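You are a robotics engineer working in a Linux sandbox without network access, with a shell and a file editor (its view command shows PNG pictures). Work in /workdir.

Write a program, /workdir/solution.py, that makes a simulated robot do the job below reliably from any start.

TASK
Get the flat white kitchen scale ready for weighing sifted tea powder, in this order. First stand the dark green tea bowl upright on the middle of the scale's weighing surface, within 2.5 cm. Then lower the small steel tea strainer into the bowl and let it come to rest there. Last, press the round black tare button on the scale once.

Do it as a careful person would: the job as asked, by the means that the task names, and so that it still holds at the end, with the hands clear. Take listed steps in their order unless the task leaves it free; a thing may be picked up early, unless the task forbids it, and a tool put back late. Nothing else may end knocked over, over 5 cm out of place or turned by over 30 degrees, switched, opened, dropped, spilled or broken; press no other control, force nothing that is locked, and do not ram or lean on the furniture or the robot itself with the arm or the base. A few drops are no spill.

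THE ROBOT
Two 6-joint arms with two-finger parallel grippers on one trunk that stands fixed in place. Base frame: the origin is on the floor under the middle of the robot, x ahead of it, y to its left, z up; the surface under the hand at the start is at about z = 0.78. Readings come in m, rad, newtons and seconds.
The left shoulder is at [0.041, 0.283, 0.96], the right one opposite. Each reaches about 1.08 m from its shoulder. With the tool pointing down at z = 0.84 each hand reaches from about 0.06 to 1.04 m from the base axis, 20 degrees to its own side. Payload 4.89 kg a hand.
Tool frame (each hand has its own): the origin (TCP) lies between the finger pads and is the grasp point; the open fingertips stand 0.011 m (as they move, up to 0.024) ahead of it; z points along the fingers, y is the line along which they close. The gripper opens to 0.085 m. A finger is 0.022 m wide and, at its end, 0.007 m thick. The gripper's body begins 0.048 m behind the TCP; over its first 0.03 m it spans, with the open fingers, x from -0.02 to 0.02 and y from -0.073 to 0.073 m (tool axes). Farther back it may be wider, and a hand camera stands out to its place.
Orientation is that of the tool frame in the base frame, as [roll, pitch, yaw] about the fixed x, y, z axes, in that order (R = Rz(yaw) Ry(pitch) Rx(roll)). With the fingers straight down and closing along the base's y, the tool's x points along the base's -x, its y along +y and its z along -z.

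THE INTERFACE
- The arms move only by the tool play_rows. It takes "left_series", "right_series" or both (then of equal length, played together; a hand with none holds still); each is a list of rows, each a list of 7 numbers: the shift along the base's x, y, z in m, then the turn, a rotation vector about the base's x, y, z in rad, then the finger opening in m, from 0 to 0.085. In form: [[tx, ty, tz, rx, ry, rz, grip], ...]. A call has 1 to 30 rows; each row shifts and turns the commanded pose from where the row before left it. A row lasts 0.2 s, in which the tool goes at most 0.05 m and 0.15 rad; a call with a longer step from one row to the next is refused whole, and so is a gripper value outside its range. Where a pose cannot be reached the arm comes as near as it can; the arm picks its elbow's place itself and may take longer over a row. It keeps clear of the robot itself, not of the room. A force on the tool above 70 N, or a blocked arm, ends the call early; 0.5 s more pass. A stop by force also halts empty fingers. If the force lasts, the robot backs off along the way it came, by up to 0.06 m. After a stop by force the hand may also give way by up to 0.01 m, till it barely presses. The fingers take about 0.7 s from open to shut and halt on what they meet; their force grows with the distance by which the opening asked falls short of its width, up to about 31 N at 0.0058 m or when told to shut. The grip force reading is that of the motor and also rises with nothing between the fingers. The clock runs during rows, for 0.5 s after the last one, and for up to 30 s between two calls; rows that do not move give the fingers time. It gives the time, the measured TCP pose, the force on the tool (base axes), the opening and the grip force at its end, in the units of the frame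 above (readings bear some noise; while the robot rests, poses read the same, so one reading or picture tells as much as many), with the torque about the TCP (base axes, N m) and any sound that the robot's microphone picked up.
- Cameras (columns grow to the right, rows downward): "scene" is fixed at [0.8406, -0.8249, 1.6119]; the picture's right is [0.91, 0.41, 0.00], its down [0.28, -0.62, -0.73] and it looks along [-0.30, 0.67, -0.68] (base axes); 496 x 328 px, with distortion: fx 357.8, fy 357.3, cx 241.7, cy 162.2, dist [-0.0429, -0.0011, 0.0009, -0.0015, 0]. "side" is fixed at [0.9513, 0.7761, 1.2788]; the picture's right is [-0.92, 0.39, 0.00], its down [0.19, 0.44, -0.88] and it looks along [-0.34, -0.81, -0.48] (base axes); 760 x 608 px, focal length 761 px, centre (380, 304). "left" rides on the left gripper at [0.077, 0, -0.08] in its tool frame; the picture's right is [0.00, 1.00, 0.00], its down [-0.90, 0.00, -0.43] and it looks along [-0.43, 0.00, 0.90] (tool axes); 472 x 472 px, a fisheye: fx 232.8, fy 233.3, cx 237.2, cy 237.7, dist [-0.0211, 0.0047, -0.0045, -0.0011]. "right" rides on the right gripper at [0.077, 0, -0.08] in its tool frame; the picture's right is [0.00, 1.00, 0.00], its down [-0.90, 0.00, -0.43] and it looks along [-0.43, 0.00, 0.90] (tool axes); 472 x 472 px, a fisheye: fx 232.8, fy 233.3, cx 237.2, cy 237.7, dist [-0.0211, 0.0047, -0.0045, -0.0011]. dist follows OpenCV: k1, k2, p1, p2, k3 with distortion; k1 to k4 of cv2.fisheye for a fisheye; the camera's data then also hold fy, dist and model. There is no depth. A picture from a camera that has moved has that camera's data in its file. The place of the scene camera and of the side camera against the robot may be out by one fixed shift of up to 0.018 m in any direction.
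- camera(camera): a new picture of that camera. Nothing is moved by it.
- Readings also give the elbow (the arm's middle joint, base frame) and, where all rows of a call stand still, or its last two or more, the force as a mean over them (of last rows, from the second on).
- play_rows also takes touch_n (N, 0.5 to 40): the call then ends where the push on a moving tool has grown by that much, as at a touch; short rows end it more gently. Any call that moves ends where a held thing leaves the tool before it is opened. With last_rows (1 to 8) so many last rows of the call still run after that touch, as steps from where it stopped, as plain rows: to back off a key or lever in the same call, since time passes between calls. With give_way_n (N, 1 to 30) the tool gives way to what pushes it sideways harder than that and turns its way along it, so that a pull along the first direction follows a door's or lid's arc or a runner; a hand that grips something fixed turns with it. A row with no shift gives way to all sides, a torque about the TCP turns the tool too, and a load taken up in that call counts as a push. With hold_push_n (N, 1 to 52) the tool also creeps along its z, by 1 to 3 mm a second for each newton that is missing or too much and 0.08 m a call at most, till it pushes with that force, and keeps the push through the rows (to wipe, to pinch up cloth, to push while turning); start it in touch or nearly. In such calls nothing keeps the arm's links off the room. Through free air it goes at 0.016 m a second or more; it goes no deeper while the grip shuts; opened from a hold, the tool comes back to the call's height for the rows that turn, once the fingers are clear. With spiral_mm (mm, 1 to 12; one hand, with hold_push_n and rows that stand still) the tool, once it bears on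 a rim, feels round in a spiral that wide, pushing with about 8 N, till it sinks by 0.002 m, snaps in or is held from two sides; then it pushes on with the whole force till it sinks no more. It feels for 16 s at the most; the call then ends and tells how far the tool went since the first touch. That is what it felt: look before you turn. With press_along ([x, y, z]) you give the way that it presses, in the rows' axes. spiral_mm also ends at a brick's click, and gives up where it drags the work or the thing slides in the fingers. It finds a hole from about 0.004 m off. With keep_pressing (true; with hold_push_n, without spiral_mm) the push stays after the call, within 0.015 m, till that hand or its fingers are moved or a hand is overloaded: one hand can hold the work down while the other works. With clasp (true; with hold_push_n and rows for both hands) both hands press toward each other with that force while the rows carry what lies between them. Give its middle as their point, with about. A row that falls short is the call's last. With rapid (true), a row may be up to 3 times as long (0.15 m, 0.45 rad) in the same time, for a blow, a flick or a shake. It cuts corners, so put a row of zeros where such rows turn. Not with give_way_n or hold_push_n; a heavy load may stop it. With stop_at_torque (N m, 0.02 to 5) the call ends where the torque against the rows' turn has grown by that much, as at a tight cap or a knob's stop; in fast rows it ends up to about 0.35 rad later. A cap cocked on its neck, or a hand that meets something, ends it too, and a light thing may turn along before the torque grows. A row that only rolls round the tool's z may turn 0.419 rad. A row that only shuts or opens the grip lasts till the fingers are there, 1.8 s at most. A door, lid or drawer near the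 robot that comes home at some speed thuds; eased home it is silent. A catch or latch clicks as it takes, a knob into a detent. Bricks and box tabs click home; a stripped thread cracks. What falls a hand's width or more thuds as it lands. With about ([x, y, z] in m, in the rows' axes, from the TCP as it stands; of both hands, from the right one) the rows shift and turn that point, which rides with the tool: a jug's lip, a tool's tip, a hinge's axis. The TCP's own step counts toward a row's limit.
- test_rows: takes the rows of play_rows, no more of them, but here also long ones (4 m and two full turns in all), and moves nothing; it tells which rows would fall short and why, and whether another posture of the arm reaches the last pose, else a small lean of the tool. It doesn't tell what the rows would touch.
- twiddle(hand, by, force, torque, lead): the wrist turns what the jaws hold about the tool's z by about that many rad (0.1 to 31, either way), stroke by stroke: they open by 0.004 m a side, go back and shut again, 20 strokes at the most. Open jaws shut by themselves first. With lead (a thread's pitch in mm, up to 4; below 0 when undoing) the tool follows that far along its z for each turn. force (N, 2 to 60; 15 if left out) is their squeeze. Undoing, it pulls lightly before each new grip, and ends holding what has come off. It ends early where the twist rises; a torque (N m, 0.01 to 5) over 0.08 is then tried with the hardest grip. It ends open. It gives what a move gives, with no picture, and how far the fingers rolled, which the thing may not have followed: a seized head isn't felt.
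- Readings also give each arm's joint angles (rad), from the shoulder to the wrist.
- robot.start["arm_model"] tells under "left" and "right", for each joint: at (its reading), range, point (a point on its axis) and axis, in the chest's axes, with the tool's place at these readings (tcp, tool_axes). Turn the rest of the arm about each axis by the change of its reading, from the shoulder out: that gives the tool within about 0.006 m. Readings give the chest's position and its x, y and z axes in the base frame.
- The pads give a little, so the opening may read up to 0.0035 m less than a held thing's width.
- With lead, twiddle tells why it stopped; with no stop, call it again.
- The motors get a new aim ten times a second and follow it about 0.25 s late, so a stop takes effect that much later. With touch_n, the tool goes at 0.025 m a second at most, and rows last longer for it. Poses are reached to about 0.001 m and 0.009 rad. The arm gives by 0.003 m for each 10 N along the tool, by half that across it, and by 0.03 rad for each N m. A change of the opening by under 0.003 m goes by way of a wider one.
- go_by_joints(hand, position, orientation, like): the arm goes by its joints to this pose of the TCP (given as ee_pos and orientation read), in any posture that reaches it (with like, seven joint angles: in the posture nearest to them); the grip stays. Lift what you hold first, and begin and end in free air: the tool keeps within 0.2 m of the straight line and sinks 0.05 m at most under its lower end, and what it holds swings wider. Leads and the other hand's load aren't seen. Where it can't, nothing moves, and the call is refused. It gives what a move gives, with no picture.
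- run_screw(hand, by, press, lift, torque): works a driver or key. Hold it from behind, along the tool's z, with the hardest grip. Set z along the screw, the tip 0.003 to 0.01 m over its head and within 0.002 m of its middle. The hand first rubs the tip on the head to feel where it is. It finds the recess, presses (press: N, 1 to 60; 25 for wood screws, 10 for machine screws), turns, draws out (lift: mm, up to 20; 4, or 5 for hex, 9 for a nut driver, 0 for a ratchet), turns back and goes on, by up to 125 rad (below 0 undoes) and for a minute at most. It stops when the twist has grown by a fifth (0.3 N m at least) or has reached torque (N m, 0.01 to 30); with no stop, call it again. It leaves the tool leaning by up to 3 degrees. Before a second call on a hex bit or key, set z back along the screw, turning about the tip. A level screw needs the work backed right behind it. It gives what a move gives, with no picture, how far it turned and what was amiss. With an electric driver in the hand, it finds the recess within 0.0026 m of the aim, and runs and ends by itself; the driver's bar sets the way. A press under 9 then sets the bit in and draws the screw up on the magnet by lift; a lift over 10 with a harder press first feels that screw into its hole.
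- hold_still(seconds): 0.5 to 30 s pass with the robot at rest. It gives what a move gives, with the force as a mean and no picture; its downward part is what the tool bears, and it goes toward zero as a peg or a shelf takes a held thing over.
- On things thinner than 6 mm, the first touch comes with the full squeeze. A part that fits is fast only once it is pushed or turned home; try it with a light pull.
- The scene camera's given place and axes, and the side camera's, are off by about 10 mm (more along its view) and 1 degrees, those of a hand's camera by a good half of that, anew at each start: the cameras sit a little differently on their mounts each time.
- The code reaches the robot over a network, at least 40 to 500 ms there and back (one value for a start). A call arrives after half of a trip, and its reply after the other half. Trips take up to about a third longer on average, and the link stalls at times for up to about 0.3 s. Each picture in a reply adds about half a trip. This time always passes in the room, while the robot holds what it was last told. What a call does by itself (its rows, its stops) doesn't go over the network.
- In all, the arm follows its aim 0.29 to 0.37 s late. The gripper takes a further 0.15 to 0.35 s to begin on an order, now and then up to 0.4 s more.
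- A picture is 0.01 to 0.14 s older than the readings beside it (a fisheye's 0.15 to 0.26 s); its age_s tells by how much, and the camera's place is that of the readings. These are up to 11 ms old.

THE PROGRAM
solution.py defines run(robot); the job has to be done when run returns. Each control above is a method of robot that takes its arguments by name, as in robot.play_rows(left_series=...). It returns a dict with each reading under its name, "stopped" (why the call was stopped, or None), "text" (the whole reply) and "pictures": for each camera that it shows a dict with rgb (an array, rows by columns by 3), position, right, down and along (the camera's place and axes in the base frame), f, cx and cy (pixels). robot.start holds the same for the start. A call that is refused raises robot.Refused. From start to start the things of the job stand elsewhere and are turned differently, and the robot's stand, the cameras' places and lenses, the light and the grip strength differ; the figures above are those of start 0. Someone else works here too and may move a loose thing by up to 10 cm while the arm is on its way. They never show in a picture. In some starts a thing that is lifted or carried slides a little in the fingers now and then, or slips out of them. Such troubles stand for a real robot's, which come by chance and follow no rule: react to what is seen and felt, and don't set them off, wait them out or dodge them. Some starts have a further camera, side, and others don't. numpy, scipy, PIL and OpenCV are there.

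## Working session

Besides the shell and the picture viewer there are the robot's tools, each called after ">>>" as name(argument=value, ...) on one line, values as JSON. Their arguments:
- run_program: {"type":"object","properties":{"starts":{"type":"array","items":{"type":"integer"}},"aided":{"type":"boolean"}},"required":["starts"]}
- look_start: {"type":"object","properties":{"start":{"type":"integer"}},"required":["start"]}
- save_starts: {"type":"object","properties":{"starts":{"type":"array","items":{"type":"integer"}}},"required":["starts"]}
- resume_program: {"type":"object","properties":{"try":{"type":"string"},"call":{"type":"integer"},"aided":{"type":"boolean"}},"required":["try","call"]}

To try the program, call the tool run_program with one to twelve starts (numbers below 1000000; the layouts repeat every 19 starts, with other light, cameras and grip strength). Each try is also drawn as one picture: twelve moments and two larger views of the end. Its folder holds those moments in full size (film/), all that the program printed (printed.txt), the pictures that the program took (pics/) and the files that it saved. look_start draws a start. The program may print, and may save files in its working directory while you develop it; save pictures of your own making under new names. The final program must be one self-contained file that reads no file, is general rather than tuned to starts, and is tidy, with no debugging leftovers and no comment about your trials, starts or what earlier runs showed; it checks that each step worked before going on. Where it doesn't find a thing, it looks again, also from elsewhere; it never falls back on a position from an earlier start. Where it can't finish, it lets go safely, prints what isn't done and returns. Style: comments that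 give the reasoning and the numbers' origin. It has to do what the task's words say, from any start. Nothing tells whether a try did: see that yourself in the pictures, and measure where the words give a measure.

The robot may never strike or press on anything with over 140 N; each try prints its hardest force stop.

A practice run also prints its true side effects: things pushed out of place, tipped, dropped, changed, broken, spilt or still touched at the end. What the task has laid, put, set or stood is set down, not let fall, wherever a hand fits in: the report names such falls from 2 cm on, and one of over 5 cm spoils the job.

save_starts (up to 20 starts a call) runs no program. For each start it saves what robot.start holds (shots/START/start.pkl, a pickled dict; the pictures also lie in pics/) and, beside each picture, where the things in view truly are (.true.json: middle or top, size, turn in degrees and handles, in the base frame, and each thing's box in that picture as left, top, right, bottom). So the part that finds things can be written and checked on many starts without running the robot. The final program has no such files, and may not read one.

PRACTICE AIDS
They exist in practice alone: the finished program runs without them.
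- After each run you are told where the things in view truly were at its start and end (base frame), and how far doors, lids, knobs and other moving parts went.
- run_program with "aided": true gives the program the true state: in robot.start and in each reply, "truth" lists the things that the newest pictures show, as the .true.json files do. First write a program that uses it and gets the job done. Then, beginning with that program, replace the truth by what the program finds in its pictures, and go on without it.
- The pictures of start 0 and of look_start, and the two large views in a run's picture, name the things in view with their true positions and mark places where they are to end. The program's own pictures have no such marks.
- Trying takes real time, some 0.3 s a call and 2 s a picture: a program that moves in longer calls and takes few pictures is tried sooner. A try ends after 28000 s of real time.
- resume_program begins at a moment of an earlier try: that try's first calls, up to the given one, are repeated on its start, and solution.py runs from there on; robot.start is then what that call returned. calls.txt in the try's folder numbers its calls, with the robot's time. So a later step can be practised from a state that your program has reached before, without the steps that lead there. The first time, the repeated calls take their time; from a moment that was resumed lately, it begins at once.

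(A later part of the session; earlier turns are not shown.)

```bash
cd /workdir && sed -n 1,420p solution.py
```

```text
"""Stand the tea bowl on the kitchen scale, rest the tea strainer in it, and press tare.

The left hand pinches the bowl's rim (the bowl is wider than the gripper opens). The right hand
takes the strainer by its handle and presses the button. Everything is found with the two hand
cameras, by fitting a small model of each thing to their pictures. Each step ends with a look at
its result and is done again if a thing was moved, missed or lost on the way.

Lengths are in m, angles in rad. A pose is (x, y, z, yaw, slope, roll) in the base frame: the
thing's own x axis heads along yaw and rises by slope, and roll turns it about that axis. The tool
points straight down at zero slope and roll, and its camera stands out toward yaw.
"""
from collections import namedtuple
from functools import partial
from itertools import product

import cv2
import numpy as np
from scipy import ndimage, optimize
from scipy.spatial.transform import Rotation

# ---------------------------------------------------------------------------------------------
# Dimensions
# ---------------------------------------------------------------------------------------------

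# From the robot's description.
TABLE_Z = 0.78
OPEN, SHUT = 0.085, 0.0
TIPS_OPEN, TIPS_SHUT = 0.011, 0.024  # how far the fingertips stand ahead of the TCP
CAMERA_OUT = 0.077  # how far the hand camera stands out from the tool's axis

# The things' own shapes, measured in calibrated pictures of them.
# An open finger pad's outline as its camera sees it (tool frame): 22 by 7 mm, with eased corners.
PAD_CORNERS = np.array([[0.0111, 0.0483, 0.0020], [0.0101, 0.0490, 0.0094], [0.0085, 0.0419, 0.0114],
                        [-0.0110, 0.0423, 0.0111], [-0.0106, 0.0421, -0.0227]])
# The bowl's origin is the middle of its rim.
BOWL_RADIUS = 0.0605
BOWL_HEIGHT = 0.057
WALL_RADIUS = 0.057  # to the middle of the wall, where the pads meet it
WALL_FLARE = np.radians(4)
# The scale's origin is the middle of its top, and its x axis points away from the display.
SCALE_HALF = np.array([0.11, 0.085])
SCALE_Z = TABLE_Z + 0.018
PAN = np.array([0.018, 0.0, 0.0])  # middle of the weighing surface: the top less the display's strip
BUTTON = np.array([-0.086, -0.055, 0.003])  # 21 mm across, with 2 mm of travel
DISPLAY, DISPLAY_HALF = np.array([-0.086, 0.002, 0.0]), np.array([0.009, 0.029])
# The strainer's origin is the middle of its basket's ring, and its handle runs along -x.
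RING_RADIUS = 0.0335
BASKET_DEPTH = 0.033
HANDLE_HALF, HANDLE_NECK, HANDLE_END = 0.0063, 0.054, 0.139  # two wires, straight from the neck on
HANDLE_ROOT = (-0.037, 0.0089, 0.0)  # where the left wire comes clear of the ring
LYING_HEIGHT, LYING_SLOPE = 0.035, np.radians(14)  # on the table, with the handle's end down
SEATED_HEIGHT, SEATED_SLOPE = 0.049, np.radians(-15)  # in the bowl, with the handle on the rim
# The stack of clear cups is the one thing on the bowl's way too tall to carry it over.
STACK_RADIUS, STACK_HEIGHT = 0.049, 0.2

# ---------------------------------------------------------------------------------------------
# Choices
# ---------------------------------------------------------------------------------------------

TRAVEL_Z = TABLE_Z + STACK_HEIGHT + 0.09  # an empty hand passes well over the stack
CLEAR_Z = SCALE_Z + BOWL_HEIGHT + 0.06  # the fingertips are over the bowl and the strainer's handle
# Pointing down, the tool reaches 0.9 from where the arm's first axis meets the table's plane.
EASY_REACH = 0.87
STACK_GAP = 0.015  # the least gap to the stack: the error of its place
PAN_LIMIT = 0.025  # the task's tolerance for the bowl
PAN_AIM = 0.015  # what is accepted at first: leaves 10 mm for the cameras' error and for nudges
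RIM_BITE = 0.024  # the wall is straight for this far below the rim, then it curves in
BOWL_LIFT = 0.05  # clears the scale, and keeps a fall short
BOWL_HOP = 0.03  # more over the small dishes (0.03): slid to the fingertips, the bowl hangs 0.045 lower
STRAINER_LIFT = 0.035  # likewise clears what lies flat on the table
# From the ring's middle. The handle is highest over the table next to the ring, and this is as near
# as leaves the fingers 10 mm outside the bowl when the strainer is seated.
HANDLE_GRIP = 0.08
NECK_GRIP = 0.05  # the pads just clear the ring, and their tips stay 14 mm over the table
RING_OVER_RIM = BASKET_DEPTH + 0.02  # the basket passes 20 mm over the bowl's rim
# How far a held thing may shift at the pads, as poses in the hand's axes. Flat pads let it slide
# along their faces and swivel about the line of closing; the curved rim can also droop and turn.
BOWL_PLAY = (0.004, 0.002, 0.015, 0.1, 0.15, 0.15)
STRAINER_PLAY = (0.015, 0.001, 0.003, 0.04, 0.3, 0.03)
MOVED = 0.02  # a thing seen this far from its place was moved; the cameras' error is smaller
ATTEMPTS = 8  # for each step

# A fit's score runs from 0 (nothing there) to 1 (the whole outline shows). Half of an outline is
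# proof of a thing that is known to be near, and a little less is worth a closer look.
SURE, LIKELY = 0.5, 0.3
# In a search, a fit has to beat the look-alikes: a dark jar matches half of the bowl's rim, and a
# small dish matches the strainer's ring, which makes a third of its score.
BOWL_FOUND, STRAINER_FOUND = 0.6, 0.5

UP = np.array([0.0, 0.0, 1.0])


class Setback(Exception):
    """A step went wrong in a way that a new look and another try can mend."""


class Unfinished(Exception):
    """The job cannot be completed."""


# ---------------------------------------------------------------------------------------------
# Geometry
# ---------------------------------------------------------------------------------------------

class Pose(namedtuple("Pose", "x y z yaw slope roll", defaults=(0.0, 0.0, 0.0))):
    @property
    def position(self):
        return np.array(self[:3])

    @property
    def rotation(self):
        return Rotation.from_euler("ZYX", [self.yaw, -self.slope, self.roll])

    @property
    def tool_rotation(self):
        """The tool frame of a hand at this pose, which has its z downward."""
        return self.rotation * Rotation.from_euler("x", np.pi)

    def place(self, points):
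        """Points of the thing's own frame in the base frame."""
        return self.rotation.apply(points) + self.position

    def shifted(self, shift):
        return Pose(*(self.position + shift), *self[3:])

    def carried(self, before, after):
        """Where this pose ends up when it rides along with another from before to after."""
        turn = after.rotation * before.rotation.inv()
        yaw, pitch, roll = (turn * self.rotation).as_euler("ZYX")
        return Pose(*(after.position + turn.apply(self.position - before.position)),
                    nearest_turn(yaw, self.yaw + after.yaw - before.yaw), -pitch, roll)


Fit = namedtuple("Fit", "score pose")


def nearest_turn(angle, near):
    """The same direction as angle, counted within half a turn of near."""
    return (angle - near + np.pi) % (2 * np.pi) - np.pi + near


def heading(angle):
    return np.stack([np.cos(angle), np.sin(angle), np.zeros_like(angle, float)], -1)


def unit(vectors):
    return vectors / (np.linalg.norm(vectors, axis=-1, keepdims=True) + 1e-12)


def at_height(point, z):
    return np.array([point[0], point[1], z])


def apart(one, other):
    """Level distance between points or poses."""
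    return np.linalg.norm(np.asarray(one)[..., :2] - np.asarray(other)[..., :2], axis=-1)


def drawn_back(tool, distance):
    return tool.shifted(-distance * tool.tool_rotation.apply(UP))


def circle(radius, count):
    return radius * heading(np.arange(count) * 2 * np.pi / count)


def level_grid(centre, reach, step):
    offsets = np.arange(-reach, reach + step / 2, step)
    x, y = np.meshgrid(offsets, offsets, indexing="ij")
    return np.stack([x, y, np.zeros_like(x)], -1) + centre


def place_all(poses, points):
    """A model's points under each row of an array of poses."""
    matrices = Rotation.from_euler("ZYX", poses[:, 3:] * [1, -1, 1]).as_matrix()
    return points @ matrices.transpose(0, 2, 1) + poses[:, None, :3]


# ---------------------------------------------------------------------------------------------
# Pictures
# ---------------------------------------------------------------------------------------------

def sample(image, pixels):
    """Bilinear values of an image at an array of (column, row) places; 0 outside it."""
    places = pixels.astype(np.float32).reshape(len(pixels), -1, 2)
    return cv2.remap(image, places, None, cv2.INTER_LINEAR).reshape(pixels.shape[:-1])


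def blur(image, sigma):
    return cv2.GaussianBlur(image.astype(np.float32), (0, 0), sigma)


def seen_mean(evidence, seen, axis=-1):
    """Mean evidence along an outline. Up to 40 % of it may be hidden at no cost."""
    return (evidence * seen).sum(axis) / np.maximum(seen.sum(axis), 0.6 * seen.shape[axis])


class View:
    """One picture of a hand camera, in which points of the room can be looked up.

    Colours are kept as logarithms, so that their differences hardly depend on exposure or shade.
    The orange wood has a warmth near 1 and a redness over 0.2; steel, glass and white have less.
    """

    DARK, BRIGHT = 4.2, 4.7  # light at about a fifth and at two fifths of the full range
    WOOD_REDNESS = 0.2
    SMOOTH = 0.003  # the grain that the camera's noise alone gives

    def __init__(self, picture, mount_error):
        self.picture = picture
        self.rgb = picture["rgb"].astype(np.float32)
        self.correct(mount_error)
        # The added 12 grey levels keep the noise in black parts from blowing up.
        red, green, blue = np.moveaxis(np.log(blur(self.rgb, 0.6) + 12), -1, 0)
        self.light = (red + green + blue) / 3
        self.warmth = red - blue
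        self.redness = red - green
        self.woodiness = self.warmth + 2 * red  # steel is greyer than dim wood and duller than bright wood
        self.grain = np.sqrt(np.maximum(cv2.cornerMinEigenVal(self.light, 7), 0))  # low on edges and lines
        self.usable = np.ones_like(self.light)
        if picture.get("model") == "fisheye":  # its round image touches the frame's sides
            rows, columns = np.indices(self.light.shape)
            radius = np.hypot(columns - picture["cx"], rows - picture["cy"])
            self.usable[radius > max(self.light.shape) / 2] = 0

    def correct(self, mount_error):
        """Shift and turn the camera from its stated place, in its own axes."""
        axes = np.column_stack([self.picture[name] for name in ("right", "down", "along")])
        self.position = self.picture["position"] + axes @ mount_error[:3]
        self.axes = axes @ Rotation.from_rotvec(mount_error[3:]).as_matrix()

    def project(self, points):
        """Pixels of points of the base frame, by OpenCV's lens models."""
        lens = self.picture
        x, y, z = np.moveaxis((points - self.position) @ self.axes, -1, 0)
        # Both models are cut off well outside the picture, before their polynomials fold back.
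        if lens.get("model") == "fisheye":
            radius = np.hypot(x, y) + 1e-12
            angle = np.minimum(np.arctan2(radius, z), 1.5)
            gain = angle * np.polyval([*lens["dist"][::-1], 1], angle**2) / radius
            x, y = x * gain, y * gain
        else:
            k1, k2, p1, p2, k3 = lens.get("dist", np.zeros(5))
            x, y = np.clip(np.array([x, y]) / np.maximum(z, 1e-3), -2, 2)
            r2 = x * x + y * y
            gain = np.polyval([k3, k2, k1, 1], r2)
            x, y = (x * gain + 2 * p1 * x * y + p2 * (r2 + 2 * x * x),
                    y * gain + 2 * p2 * x * y + p1 * (r2 + 2 * y * y))
        return np.stack([lens["cx"] + lens["f"] * x, lens["cy"] + lens.get("fy", lens["f"]) * y], -1)

    def read(self, points, *images):
        """Values of each of these images where the points appear."""
        pixels = self.project(points)
        return [sample(image, pixels) for image in images]

    def hide_gripper(self, tool, opening):
        """Mark what the hand's own pads, links and palm cover, each with 2 mm to spare."""
        inner = opening / 2 - 0.002
        # The fingers swing on an arc, so their tips draw back mostly when they are nearly open.
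        tip = np.interp(opening, [SHUT, OPEN / 2, OPEN], [TIPS_SHUT, TIPS_SHUT - 0.002, TIPS_OPEN]) + 0.002
        pad = [(inner, tip), (inner + 0.012, tip), (inner + 0.018, tip - 0.04), (inner, tip - 0.046)]
        links = [(inner, tip - 0.04), (inner + 0.034, tip - 0.036), (0.078, -0.06), (0.01, -0.07)]
        palm = [(0, -0.056), (0.04, -0.056), (0.078, -0.06), (0.06, -0.11), (0, -0.11)]
        for side, (profile, half) in product((1, -1), ((pad, 0.013), (links, 0.02), (palm, 0.035))):
            corners = [(x, side * y, z) for y, z in profile for x in (-half, 0, half)]
            pixels = self.project(tool.tool_rotation.apply(corners) + tool.position)
            cv2.fillConvexPoly(self.usable, cv2.convexHull(pixels.round().astype(np.int32)), 0)


def find_mount_error(picture, tool):
    """How a hand camera sits off its stated place, from where the open pads appear.

    Returns the fit's score and the correction for View.
    """
    view = View(picture, np.zeros(6))
    ways_out = np.array([[0, 1, 0], [0, 0, 1], [0, -1, 0], [0, -1, 0]])
    outline = np.array([np.array([point, unit(end - start), way_out]) * mirror
                        for mirror in ([1, 1, 1], [1, -1, 1])
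                        for start, end, way_out, count in zip(PAD_CORNERS, PAD_CORNERS[1:], ways_out, (4, 6, 8, 12))
                        for point in np.linspace(start, end, count + 2)[1:-1]])
    points, along, outward = (tool.tool_rotation.apply(outline[:, part]) for part in range(3))
    points += tool.position
    pixels = view.project(points)
    normals = unit(view.project(points + 1e-3 * along) - pixels)[:, ::-1] * [1, -1]
    normals *= np.sign(np.sum(normals * (view.project(points + 1e-3 * outward) - pixels), -1, keepdims=True))

    def contrast(places):  # the pads are darker than anything behind them
        step = sample(view.light, places + 1.5 * normals) - sample(view.light, places - 1.5 * normals)
        return np.clip(step / 0.5, -1, 1).mean(-1)

    # The stated errors: about 5 mm, more along the view, and half a degree. First try all shifts
    # up to three times that, then snap to the nearest edges and solve for shift and turn together.
    spread = np.array([0.005, 0.005, 0.008, 0.005, 0.005, 0.005])
    shifts = np.array(list(product(np.linspace(-3, 3, 29), repeat=3))) * spread[:3]
    error = np.r_[shifts[contrast(view.project(points - (shifts @ view.axes.T)[:, None])).argmax()], 0, 0, 0]
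    grey = blur(view.rgb.mean(-1), 0.6)

    def misfit(trial, edges):
        view.correct(trial)
        return np.r_[np.sum((view.project(points) - edges) * normals, -1), trial / spread]

    for _ in range(2):
        view.correct(error)
        across = view.project(points)[:, None] + np.linspace(-3, 3, 25)[:, None] * normals[:, None]
        rise = sample(grey, across + normals[:, None]) - sample(grey, across - normals[:, None])
        edges = across[np.arange(len(across)), rise.argmax(1)]
        error = optimize.least_squares(misfit, error, args=(edges,), loss="soft_l1", x_scale=spread).x
    view.correct(error)
    return float(contrast(view.project(points))), error


# ---------------------------------------------------------------------------------------------
# Finding things
# ---------------------------------------------------------------------------------------------

def climb(score, guesses, steps, rounds=8):
    """The best pose near the best guess, by trying ever smaller changes of about these steps."""
    guesses = np.array(guesses, float)
    values = score(guesses)
    best, value = guesses[values.argmax()], values.max()
    random = np.random.default_rng(0)
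    for size in np.geomspace(1, 0.08, rounds):
        trials = best + size * np.array(steps) * random.standard_normal((120, 6))
        values = score(trials)
        if values.max() > value:
            best, value = trials[values.argmax()], values.max()
    return Fit(float(value), Pose(*best))


def fit_held(score, thing, tool, play):
    """A held thing, which may have slid and swivelled at the pads.

    thing is where it would be if it had not, and play is the usual size of such a change, as a pose
    in the hand's axes. A small cost on every change keeps out those that the picture does not show.
    """
    pads = drawn_back(tool, -TIPS_SHUT / 2).position

    def poses(changes):
        turns = tool.rotation * Rotation.from_euler("ZYX", changes[:, 3:] * [1, -1, 1]) * tool.rotation.inv()
        places = pads + tool.rotation.apply(changes[:, :3]) + turns.apply(thing.position - pads)
        return np.c_[places, (turns * thing.rotation).as_euler("ZYX") * [1, -1, 1]]

    def merit(changes):
        return score(poses(changes)) - 0.01 * np.sum((changes / play) ** 2, 1)

    guesses = np.random.default_rng(0).standard_normal((8000, 6)) * play
    likeliest = [np.zeros(6), *guesses[np.argsort(-merit(guesses))[:5]]]
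    value, change = max(climb(merit, [guess], np.array(play) / 2, 16) for guess in likeliest)
    return Fit(value, Pose(*poses(np.array([change]))[0]))


def peaks(scores, grid, count, spacing):
    """The grid's points at the highest local maxima of a map."""
    top = np.argwhere(scores == ndimage.maximum_filter(scores, spacing))
    top = top[np.argsort(-scores[tuple(top.T)])[:count]]
    return grid[tuple(top.T)]


def round_spots(view, image, z, inner, outer, contrast, count):
    """Middles of the likeliest level discs at height z that are lower in image than around them."""
    step = 0.002
    grid = level_grid(at_height(view.position, z), min(0.46, 1.5 * (view.position[2] - z)), step)
    plan, usable = view.read(grid, image, view.usable)

    def around(values, radius):
        return np.array([cv2.warpAffine(values, np.array([[1, 0, -y], [0, 1, -x]]), values.shape[::-1])
                         for x, y, _ in circle(radius / step, 24)])

    evidence = np.tanh((around(plan, outer) - around(plan, inner)) / contrast)
    return peaks(seen_mean(evidence, around(usable, outer) * around(usable, inner), 0), grid, count, 15)


def bowl_score(view, poses):
    """How well the rim shows as the edge of a dark, green-glazed hollow."""
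    outside, inside, hollow = (place_all(poses, circle(BOWL_RADIUS + extra, 48)) for extra in (0.003, -0.005, -0.022))
    light_out, redness_out, seen_out = view.read(outside, view.light, view.redness, view.usable)
    light_in, redness_in, seen_in = view.read(inside, view.light, view.redness, view.usable)
    # In shade the wood is nearly as dark as the glaze, but it stays redder.
    edge = np.tanh((light_out - light_in + 1.5 * np.maximum(redness_out - redness_in, 0)) / 0.8)
    warmth, redness, seen = view.read(hollow, view.warmth, view.redness, view.usable)
    # In the olive glaze green is nearer to red than to blue; in wood, copper and grey it is not.
    green = np.clip(seen_mean(warmth - 2 * redness, seen) / 0.06, 0, 1)
    return seen_mean(edge, seen_out * seen_in) * (0.4 + 0.6 * green)


def fit_bowl(view, guess, loose=False):
    """The bowl near a guess. With loose, its height and tilt are open as well."""
    steps = [0.004, 0.004, 0.004, 0, 0.07, 0.07] if loose else [0.004, 0.004, 0, 0, 0, 0]
    return climb(lambda poses: bowl_score(view, poses), [guess], steps, 16 if loose else 8)


def find_bowl(view, scale):
    """The standing bowl, anywhere in the picture."""
    fits = []
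    for floor in (TABLE_Z, SCALE_Z):
        spots = round_spots(view, view.light, floor + BOWL_HEIGHT, BOWL_RADIUS - 0.007, BOWL_RADIUS + 0.005, 0.5, 6)
        fits += [fit_bowl(view, Pose(*spot)) for spot in spots if can_rest_on(floor, spot, scale)]
    return max(fits, default=Fit(0, Pose(*view.position)))


def beyond_scale(points, scale):
    """How far points lie outside the scale's outline; below 0 inside it."""
    own = (np.asarray(points)[..., :3] - scale.position) @ scale.rotation.as_matrix()
    return (np.abs(own[..., :2]) - SCALE_HALF).max(-1)


def can_rest_on(floor, point, scale):
    """Whether a thing there can stand on the table or on the scale; at the scale's edge, on either."""
    return beyond_scale(point, scale) * (1 if floor == TABLE_Z else -1) > -0.02


def steel_score(view, poses, line, *flanks):
    """How well a line of steel stands out from its flanks, be they dark, white or wood."""
    warmth, woodiness, light, seen = np.swapaxes(
        [view.read(place_all(poses, points), view.warmth, view.woodiness, view.light, view.usable)
         for points in (line, *flanks)], 0, 1)

    def dip(values):  # the lower flank counts most, or a plain edge would pass for a line
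        depths = values[1:] - values[0]
        return (depths.min(0) + depths.mean(0)) / 2
```

```bash
cd /workdir && sed -n 420,840p solution.py
```

```text
        return (depths.min(0) + depths.mean(0)) / 2

    over_dark = light[1:].max(0) < View.DARK
    over_white = (light[1:].min(0) > View.BRIGHT) & (warmth[1:].max(0) < 0.45)
    contrast = np.select([over_dark, over_white], [dip(-light) / 0.4, dip(light) / 0.15], dip(woodiness) / 0.12)
    return seen_mean(np.tanh(contrast), seen.min(0))


def ring_score(view, poses):
    return steel_score(view, poses, circle(RING_RADIUS, 36), circle(RING_RADIUS + 0.0035, 36))


def wire_scores(view, poses, start, end):
    """Scores of a stretch of the handle's left wire and of its mirror image."""
    wire, across = np.linspace(start, end, 16), np.array([0, 0.004, 0])
    return [steel_score(view, poses, line, line + across, line - across) for line in (wire, wire * [1, -1, 1])]


def strainer_score(view, poses):
    """The weakest part counts most: a dish has no handle, and a scratch is only one wire."""
    parts = [ring_score(view, poses),
             *wire_scores(view, poses, (-HANDLE_NECK, HANDLE_HALF, 0), (HANDLE_HALF - HANDLE_END, HANDLE_HALF, 0))]
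    end, along = np.linspace([-HANDLE_END, -0.002, 0], [-HANDLE_END, 0.002, 0], 3), np.array([0.004, 0, 0])
    return (0.25 * parts[0] + 0.25 * np.mean(parts, 0) + 0.45 * np.min(parts, 0)
            + 0.05 * steel_score(view, poses, end, end + along, end - along))


def held_strainer_score(view, poses):
    """The ring and the handle's first stretch; the fingers hide the rest.

    The bowl's rim below looks much like the ring, but only the ring is a smooth band round grainy mesh.
    """
    wires = wire_scores(view, poses, HANDLE_ROOT, (-HANDLE_NECK, HANDLE_HALF, 0))
    (mesh, _), (band, seen) = (view.read(place_all(poses, circle(share * RING_RADIUS, 24)), view.grain, view.usable)
                               for share in (0.85, 1))
    filled = seen_mean((mesh - band) / (mesh + band + View.SMOOTH), seen)
    return ring_score(view, poses) / 2 + filled / 3 + np.mean(wires, 0) / 6


def fit_strainer(view, guesses):
    """The strainer's whole pose near the best of some guesses, from a close picture.

    One picture tells little of the roll, so a small cost keeps that near the guess.
    """
    roll = guesses[0][5]
    return climb(lambda poses: strainer_score(view, poses) - 0.3 * (poses[:, 5] - roll) ** 2,
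                 guesses, [0.002, 0.002, 0.003, 0.02, 0.05, 0.05], 16)


def find_strainer(view, scale):
    """The strainer anywhere in the picture: on the table, deep in the bowl, hung level in the bowl
    by its lug and handle, or across the scale's edge."""
    best = Fit(0, Pose(*view.position))
    nudges = level_grid(np.zeros(3), 0.002, 0.002).reshape(-1, 3)
    for floor, height, slope, image in (
            (TABLE_Z, LYING_HEIGHT, LYING_SLOPE, view.woodiness),
            (SCALE_Z, SEATED_HEIGHT, SEATED_SLOPE, -view.light),
            (SCALE_Z, BOWL_HEIGHT, 0, -view.light),
            (SCALE_Z, LYING_HEIGHT, LYING_SLOPE + (SCALE_Z - TABLE_Z) / HANDLE_END, view.light)):
        # Glare and crockery are round too, so many spots are tried, and the best rings for a handle.
        spots = round_spots(view, image, floor + height, RING_RADIUS, RING_RADIUS + 0.005, 0.3, 24)
        rings = [climb(partial(ring_score, view), [Pose(*spot)], [0.002, 0.002, 0, 0, 0.1, 0.1], 4)
                 for spot in spots if can_rest_on(floor, spot, scale)]
        for _, ring in sorted(rings, reverse=True)[:6]:
            guesses = [(*place, yaw, slope, 0) for place in ring.position + nudges for yaw in np.radians(range(360))]
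            best = max(best, climb(partial(strainer_score, view), guesses, [0.001, 0.001, 0, 0.015, 0, 0]))
            if best.score > SURE + 0.2:
                return best
    return best


def fit_scale(view, guess):
    """The scale near a guess: a white rectangle with the black button in one corner."""
    white = view.light - 3 * np.abs(view.redness)

    def outline(margin):  # without the rounded corners
        length, width = SCALE_HALF
        ends = [(side * (length + margin), y * width, 0) for side in (1, -1) for y in np.linspace(-0.8, 0.8, 10)]
        flanks = [(x * length, side * (width + margin), 0) for side in (1, -1) for x in np.linspace(-0.85, 0.85, 13)]
        return np.array(ends + flanks)

    def score(poses, margin):
        (inner, seen_in), (outer, seen_out) = (view.read(place_all(poses, outline(m)), white, view.usable)
                                               for m in (-margin, margin))
        edge = seen_mean(np.tanh((inner - outer) / 0.8), seen_in * seen_out)
        return 0.75 * edge + 0.25 * button_score(view, poses)

    rough = climb(lambda poses: score(poses, 0.006), [guess], [0.006, 0.006, 0, 0.05, 0, 0])
    return climb(lambda poses: score(poses, 0.003), [rough.pose], [0.002, 0.002, 0, 0.02, 0, 0])


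def button_score(view, poses):
    """How well the button shows as a dark spot, for poses of the scale."""
    (button, seen), (beside, _) = (view.read(place_all(poses, BUTTON + circle(radius, 16)), view.light, view.usable)
                                   for radius in (0.007, 0.014))
    return seen_mean(np.tanh((beside - button) / 0.7), seen)


def find_scale(view):
    """The scale anywhere in the picture, at any turn."""
    step = 0.005
    grid = level_grid(at_height(view.position, SCALE_Z), 0.55, step)
    redness, light, usable = view.read(grid, view.redness, view.light, view.usable)
    pale = np.where((redness < 0.85 * View.WOOD_REDNESS) & (light > View.BRIGHT), usable, -usable)
    cells = level_grid(np.zeros(3), 0.16, step)
    matches = []
    for yaw in np.radians(np.arange(0, 180, 6)):
        beyond = (np.abs(cells @ Rotation.from_euler("z", yaw).as_matrix())[..., :2] - SCALE_HALF).max(-1)
        inside, border = (beyond < 0) & (beyond > -0.03), (beyond >= 0) & (beyond < 0.02)
        match = cv2.filter2D(pale, -1, inside / inside.sum() - border / border.sum(), borderType=cv2.BORDER_CONSTANT)
        matches.append((match.max(), *peaks(match, grid, 1, 3)[0], yaw))
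    _, x, y, z, yaw = max(matches)
    return max(fit_scale(view, Pose(x, y, z, yaw - turn)) for turn in (0, np.pi))


def display_shows_zero(view, scale):
    """A lone zero with its unit fills under half of the display; three digits fill most of it."""
    spots = np.array([[(x, y, 0) for y in np.linspace(-1, 1, 80) * DISPLAY_HALF[1]]
                      for x in np.linspace(-1, 1, 24) * DISPLAY_HALF[0]])
    light, = view.read((spots + DISPLAY) @ scale.rotation.as_matrix().T + scale.position, view.light)
    # Strokes are thin, which tells them from shadows.
    strokes = cv2.morphologyEx(light, cv2.MORPH_BLACKHAT, np.ones((9, 9), np.uint8))
    inked = np.flatnonzero((strokes > max(0.15, 0.5 * strokes.max())).sum(0) >= 2)
    return len(inked) > 0 and inked[-1] - inked[0] < 0.5 * light.shape[1]


def find_stack(views, centre):
    """Foot of the stack of clear cups near centre, or None.

    It is the one upright column that looks finely ribbed, and milky near its foot, from all sides.
    """
    grid = level_grid(at_height(centre, TABLE_Z), 0.32, 0.008)
    column = np.concatenate([z * UP + circle(min(0.02 + 0.2 * z, 0.044), 8) for z in np.linspace(0.02, 0.19, 9)])
    foot = np.concatenate([z * UP + circle(0.022 + 0.1 * z, 8) for z in np.linspace(0, 0.08, 4)])
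    disc = cv2.getStructuringElement(cv2.MORPH_ELLIPSE, (7, 7))
    scores = 1.0
    for view in views:
        # Closing then opening differs from the reverse order on fine patterns, but not on edges.
        grey = blur(np.log(view.rgb[..., 1:].mean(-1) + 40), 0.5)
        upper, lower = (cv2.morphologyEx(cv2.morphologyEx(grey, first, disc), second, disc) for first, second
                        in ((cv2.MORPH_CLOSE, cv2.MORPH_OPEN), (cv2.MORPH_OPEN, cv2.MORPH_CLOSE)))
        ribbed = np.tanh(np.maximum(upper - lower, 0) / 0.06)
        wood = (view.redness > View.WOOD_REDNESS) * (view.light > View.DARK) * view.usable
        wood_warmth = (blur(view.warmth * wood, 40) + 1e-6) / (blur(wood, 40) + 1e-6)
        milky = np.clip((1 - view.warmth / wood_warmth) / 0.35, 0, 1) * np.clip((view.light - View.DARK) / 0.4, 0, 1)
        for points, image, usual in ((column, ribbed, 0.25), (foot, milky, 0.4)):
            # Where a view shows little of the column, it counts as an ordinary part of the room.
            values, seen = view.read(grid[:, :, None] + points, image, view.usable)
            scores = scores * ((values * seen).mean(-1) + usual / 8) / (seen.mean(-1) + 1 / 8)
    # Twice what an ordinary part of the room scores.
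    return peaks(scores, grid, 1, 3)[0] if scores.max() ** (1 / len(views)) > 0.2 else None


# ---------------------------------------------------------------------------------------------
# One arm
# ---------------------------------------------------------------------------------------------

class Arm:
    # Lengths of a row of 0.2 s; the robot allows 0.05 m and 0.15 rad.
    BRISK, CARRYING, FEELING = 0.04, 0.02, 0.003
    TURN = 0.13
    MOST_ROWS = 30
    EMPTY = 0.002  # empty fingers shut to 0; the thinnest thing held, the bowl's wall, is 5 mm thick

    def __init__(self, robot, side):
        self.robot, self.side = robot, side
        self.axis = at_height(robot.start["arm_model"][side]["point"][0], TABLE_Z)  # of the first joint
        self.grip, self.holding = OPEN, False
        self.mount_score, self.mount_error = SURE, np.zeros(6)
        self.note(robot.start, np.pi)  # the wrist's range is centred on a yaw of about pi
        self.home = self.pose
        self.first_view = self.view_of(robot.start)

    def note(self, reply, yaw_near):
        """Take over a reply's readings. Each of them can show that the held thing is gone."""
        roll, pitch, yaw = reply[f"{self.side}_orientation"]
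        self.pose = Pose(*reply[f"{self.side}_ee_pos"],
                         nearest_turn(yaw, yaw_near), -pitch, nearest_turn(roll - np.pi, 0))
        self.opening = reply[f"{self.side}_width"]
        if self.holding and self.opening < self.EMPTY:
            self.holding = False
            raise Setback("it slipped out of the fingers")
        return reply

    def view_of(self, reply):
        picture = reply["pictures"][self.side]
        if self.opening > OPEN - 0.001 and self.mount_score < 0.9:  # until the pads have shown clearly
            score, error = find_mount_error(picture, self.pose)
            if score > self.mount_score:
                self.mount_score, self.mount_error = score, error
        view = View(picture, self.mount_error)
        view.hide_gripper(self.pose, self.opening)
        return view

    def look(self):
        return self.view_of(self.robot.camera(camera=self.side))

    def route(self, waypoints, step):
        """Poses from here through the waypoints, a row apart, with half rows to start and stop."""
        poses = np.array([self.pose, *waypoints])
        legs = np.diff(poses, axis=0)
        rows = np.maximum(np.linalg.norm(legs[:, :3], axis=1) / step, np.abs(legs[:, 3:]).sum(1) / self.TURN)
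        reached = np.r_[0, np.cumsum(rows + 1e-6)]
        pace = np.r_[0, 0.5, np.ones(int(reached[-1])), 0.5]
        wanted = np.cumsum(pace) / pace.sum() * reached[-1]
        return [Pose(*pose) for pose in zip(*(np.interp(wanted, reached, column) for column in poses.T))]

    def series(self, poses):
        rows = [[*(after.position - before.position), *(after.rotation * before.rotation.inv()).as_rotvec(), self.grip]
                for before, after in zip(poses, poses[1:])]
        return {f"{self.side}_series": np.array(rows).tolist()}

    def play(self, poses, **options):
        reply = self.robot.play_rows(**self.series(poses), **options)
        return self.note(reply, (poses[0].yaw + poses[-1].yaw) / 2)

    def can_reach(self, *waypoints):
        poses = self.route(waypoints, self.BRISK)
        picks = np.linspace(0, len(poses) - 1, min(len(poses), self.MOST_ROWS + 1)).round().astype(int)
        return "fall short" not in self.robot.test_rows(**self.series([poses[i] for i in picks]))["text"]

    def move(self, *waypoints, step=BRISK, touch_n=None):
        """Go through the waypoints. Tells whether a touch of touch_n ended the move early."""
        poses = self.route(waypoints, step)
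        options = {"touch_n": touch_n} if touch_n else {}
        for first in range(0, len(poses) - 1, self.MOST_ROWS):
            stopped = self.play(poses[first:first + self.MOST_ROWS + 1], **options)["stopped"]
            if stopped and "left the tool" in stopped:
                # This stop can come before the fingers have closed up, or a call after that. So they
                # get time to show the loss, and the move goes on if they don't.
                self.set_grip(self.grip)
                nearest = np.argmin([np.linalg.norm(np.subtract(pose, self.pose)) for pose in poses])
                return self.move(*poses[nearest:], step=step, touch_n=touch_n)
            if stopped and touch_n:
                return True
            if stopped:
                raise Setback(f"the arm was {stopped}")
        # Rows count from the commanded pose, so an arm that was bent by a load needs a second go.
        if np.linalg.norm(self.pose.position - waypoints[-1].position) > 0.004:
            self.play(self.route(waypoints[-1:], step), **options)
        if np.linalg.norm(self.pose.position - waypoints[-1].position) > 0.008:  # it is usually within 0.002
            raise Setback("the arm fell short")
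        return False

    def rise_to(self, z):
        if self.pose.z < z - 0.01:
            self.move(self.pose._replace(z=z))

    def travel(self, goal):
        """Take the empty hand to a pose: up over everything, across, and down."""
        if apart(self.pose, goal) < 2 * MOVED and abs(self.pose.yaw - goal.yaw) < 0.3:
            self.move(goal)
        else:
            self.move(*self.way_up(self.pose), *self.way_up(goal)[::-1], goal)

    def way_up(self, pose):
        """Straight up from a pose; a far hand draws in near the top, where its reach is less."""
        clear, *higher = (pose._replace(z=max(pose.z, z)) for z in (CLEAR_Z, TRAVEL_Z - 0.05, TRAVEL_Z))
        return [clear, *map(self.within_reach, higher)]

    def within_reach(self, pose):
        reach = np.sqrt(EASY_REACH**2 - (pose.z - TABLE_Z) ** 2)
        return pose.shifted(unit(at_height(self.axis - pose.position, 0)) * max(0, apart(pose, self.axis) - reach))

    def look_down_on(self, point, z=TRAVEL_Z):
        """A picture from above. The camera looks toward the fingers, so it stays a little short
        of the point, which then lies clear of them near the picture's middle."""
        self.grip = OPEN
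        self.travel(self.within_reach(Pose(point[0] + CAMERA_OUT / 2, point[1], z, np.pi)))
        return self.look()

        self.grip = opening
        self.play([self.pose] * 4)

    def grasp(self):
        self.set_grip(SHUT)
        if self.opening < self.EMPTY:
            raise Setback("the fingers missed it")
        self.holding = True

    def upward_force(self):
        return self.note(self.robot.hold_still(seconds=0.5), self.pose.yaw)[f"{self.side}_mean force"][2]

    def lower_until_borne(self, depth):
        """Lower the held thing by about depth, until something else bears it."""
        bottom = self.pose.shifted(-(depth + 0.015) * UP)  # the error of a height that is seen from above
        hanging = self.upward_force()
        # 2.5 N is four times the force reading's noise. The hand gives way after a touch, so it
        # goes on by single millimetres (about 2.5 N each) to prove that the support is there.
        while self.pose.z > bottom.z and self.move(bottom, step=self.FEELING, touch_n=2.5):
            for _ in range(4):
                if self.upward_force() - hanging > 1.0:
                    return
                self.move(self.pose.shifted(-0.001 * UP))
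        raise Setback("nothing was felt under it")

    def release(self):
        """Open by 15 mm a side, which fits inside the bowl, and rise clear of the thing."""
        self.holding = False
        self.set_grip(min(OPEN, self.opening + 0.03))
        self.move(self.pose.shifted(0.06 * UP), step=self.CARRYING)

    def back_off(self):
        """After a mishap: set down what is still held, and rise clear."""
        if self.holding:
            self.move(self.pose._replace(z=TABLE_Z + TIPS_SHUT), step=self.FEELING, touch_n=2.5)
            self.release()
        self.rise_to(CLEAR_Z)


# ---------------------------------------------------------------------------------------------
# Plans for the hands
# ---------------------------------------------------------------------------------------------

def rim_grip(rim_middle, yaw, side):
    """The tool's pose that pinches a level bowl's wall, to the left (1) or right (-1) of yaw."""
    position = rim_middle + WALL_RADIUS * heading(yaw + side * np.pi / 2) + (TIPS_SHUT - RIM_BITE) * UP
    return Pose(*position, yaw, 0, -side * WALL_FLARE)


def clutter_map(view, bowl, scale):
    """A function of places that gives 0 over bare table, 1 where it is taken or ends, and half
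    where it does not show. The bowl's own place and the scale count as bare."""
    step = 0.005
    grid = level_grid(at_height((bowl.position + scale.position) / 2, TABLE_Z), 0.45, step)
    warmth, light, seen = view.read(grid, view.warmth, view.light, view.usable)
    at_rim = view.position + (grid - view.position) * (view.position[2] - bowl.z) / (view.position[2] - TABLE_Z)
    own = (np.minimum(apart(grid, bowl), apart(at_rim, bowl)) < BOWL_RADIUS) | (beyond_scale(grid, scale) < 0.01)
    # Most of what is lit between the two is wood. Crockery has about half of its warmth.
    between = (apart(grid, grid.mean((0, 1))) < 0.2) & (light > View.DARK) & ~own
    pale = (warmth < 0.75 * np.median(warmth[between])) & ~own
    taken = ndimage.binary_opening(pale, np.ones((7, 7)))  # a lamp's glare is under 35 mm across
    plan = np.where(seen > 0.5, taken, 0.5 * ~own).astype(np.float32)
    return lambda places: sample(plan, (places - grid[0, 0])[..., 1::-1] / step)


def bowl_plans(view, bowl, scale, stack, arm):
    """Ways to take the bowl to the pan, best first: (the side gripped, the tool's poses on the way).

    The bowl and the hand keep off the stack, and as far as they can over bare table, so that a bowl
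    that slips hits nothing. A way costs its length; a stretch over clutter counts thirtyfold.
    """
    z = max(TABLE_Z + BOWL_HEIGHT + BOWL_LIFT, bowl.z + BOWL_LIFT / 2)
    start, pan = at_height(bowl, z), at_height(scale.place(PAN), z)
    # The stack widens upward, so a bowl right beside it draws away as it rises.
    start += unit(at_height(start - stack, 0)) * max(0, BOWL_RADIUS + STACK_RADIUS + STACK_GAP - apart(start, stack))
    # The straight line, bowed by up to 0.3 of its length and S-shaped by half of that.
    share = np.linspace(0, 1, 25)
    bends = np.array(list(product(np.linspace(-0.3, 0.3, 13), np.linspace(-0.15, 0.15, 7))))
    aside = bends @ np.sin(np.outer([np.pi, 2 * np.pi], share))
    ways = start + np.outer(share, pan - start) + aside[..., None] * np.cross(UP, pan - start)
    lengths = apart(ways[:, 1:], ways[:, :-1]).sum(1)
    footprint = np.r_[circle(0.5 * BOWL_RADIUS, 8), circle(BOWL_RADIUS, 12)]
    # Near the scale, the bowl keeps within its length and the hand turns its camera to the display:
    # both stay off what stands behind it.
    turned = np.interp(share, [max(0, 1 - 2 * SCALE_HALF[1] / (lengths.min() + 1e-6)), 1], [0, 1])
    behind = turned * np.maximum(0, (ways - scale.position) @ heading(scale.yaw) + BOWL_RADIUS - SCALE_HALF[0])
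    clutter = clutter_map(view, bowl, scale)
    # It hops over what it does not get round, on ramps of three steps, but starts and ends low.
    crossing = (clutter(ways[:, :, None] + footprint) > 0.75).any(2).astype(float)
    hops = BOWL_HOP * ndimage.uniform_filter1d(ndimage.maximum_filter1d(crossing, 3), 3)
    ways[..., 2] += np.min([hops, apart(ways, start), apart(ways, pan) - BOWL_RADIUS], 0).clip(0)
    plans = []
    for yaw, side in product(np.radians(range(60, 301, 15)), (1, -1)):
        yaws = yaw + turned * (nearest_turn(scale.yaw + np.pi, np.pi) - yaw)
        to_wall = heading(yaws + side * np.pi / 2)
        tools = ways + WALL_RADIUS * to_wall
        # From above, the hand is four discs: the wrist, the two knuckles and the camera.
        discs = ((0, 0.05), (0.045 * to_wall, 0.03), (-0.045 * to_wall, 0.03), (CAMERA_OUT * heading(yaws), 0.04))
        hand_gaps = np.min([apart(tools + offset, stack) - radius for offset, radius in discs], 0) - STACK_RADIUS
        gaps = np.minimum(hand_gaps, apart(ways, stack) - BOWL_RADIUS - STACK_RADIUS)
        crowding = np.maximum(0, 2.5 - gaps / STACK_GAP) ** 2
        # A bowl that slips swings a little toward the hand, where the outer finger needs room too.
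        under = clutter((ways + 0.015 * to_wall)[:, :, None] + footprint).mean((1, 2))
        beside = clutter(bowl.position + 0.09 * to_wall[0] + footprint / 3).mean()
        costs = lengths * (1 + 30 * under + 10 * crowding.mean(1)) + 20 * behind.max(1)
        costs += beside + 0.15 * abs(yaw - np.pi)
        possible = (hand_gaps > STACK_GAP).all(1) & (apart(tools, arm.axis) < EASY_REACH + 0.005).all(1)
        if possible.any():
            best = np.where(possible, costs, np.inf).argmin()
            plans.append((costs[best], side, [rim_grip(*step, side) for step in zip(ways[best], yaws)]))
    return [plan[1:] for plan in sorted(plans)]


def handle_grip(strainer, hold, yaw, slope, roll):
    """The tool's pose that takes the handle at hold from the ring's middle, and stays 2.5 mm over the table."""
    handle = strainer.place([-hold, 0, 0])
    tool = Pose(0, 0, 0, yaw, slope, roll)
    fingers = tool.tool_rotation.apply(UP)
    # Farther out, the basket has more leverage to swivel the handle out past the fingertips.
    bite = np.interp(hold, [NECK_GRIP, HANDLE_GRIP], [0.009, 0.013])
    # A leaning hand's lowest corner: the pads are 22 mm wide, and 32 mm across when they hold.
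    corner = 0.011 * abs(np.sin(slope)) + 0.016 * abs(np.sin(roll))
    past = min(bite, (handle[2] - TABLE_Z - 0.0025 - corner) / -fingers[2])
    return tool.shifted(handle + (past - TIPS_SHUT) * fingers)


def handle_grips(strainer, hold, arm):
    """Grips at hold from the ring's middle, best first, all with the camera over the basket.

    Close to its shoulder the arm gets down to the table only if the wrist leans outward. Where
    the wrist's range ends, the hand comes in a little askew and the pads turn the light handle.
    """
    handle = strainer.place([-hold, 0, 0])
    outward = np.arctan2(handle[1] - arm.axis[1], handle[0] - arm.axis[0])
    choices = product(np.radians([0, 6, 11, 16, 21]), np.radians([0, 7, -7, 14, -14]), (0, 1, -1))
    for lean, askew, turns in sorted(choices, key=lambda choice: choice[0] + 2 * abs(choice[1])):
        yaw = nearest_turn(strainer.yaw, np.pi + outward) + askew + 2 * np.pi * turns
        if abs(yaw - np.pi - outward) < np.pi + 0.8:  # the wrist sits up to 0.8 rad off the arm's line
            yield handle_grip(strainer, hold, yaw, -lean * np.cos(outward - yaw), -lean * np.sin(outward - yaw))


# ---------------------------------------------------------------------------------------------
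# The job
# ---------------------------------------------------------------------------------------------

class Job:
    def __init__(self, robot):
        self.left, self.right = Arm(robot, "left"), Arm(robot, "right")
        self.scale = self.bowl = self.strainer = None  # as last seen or held
```

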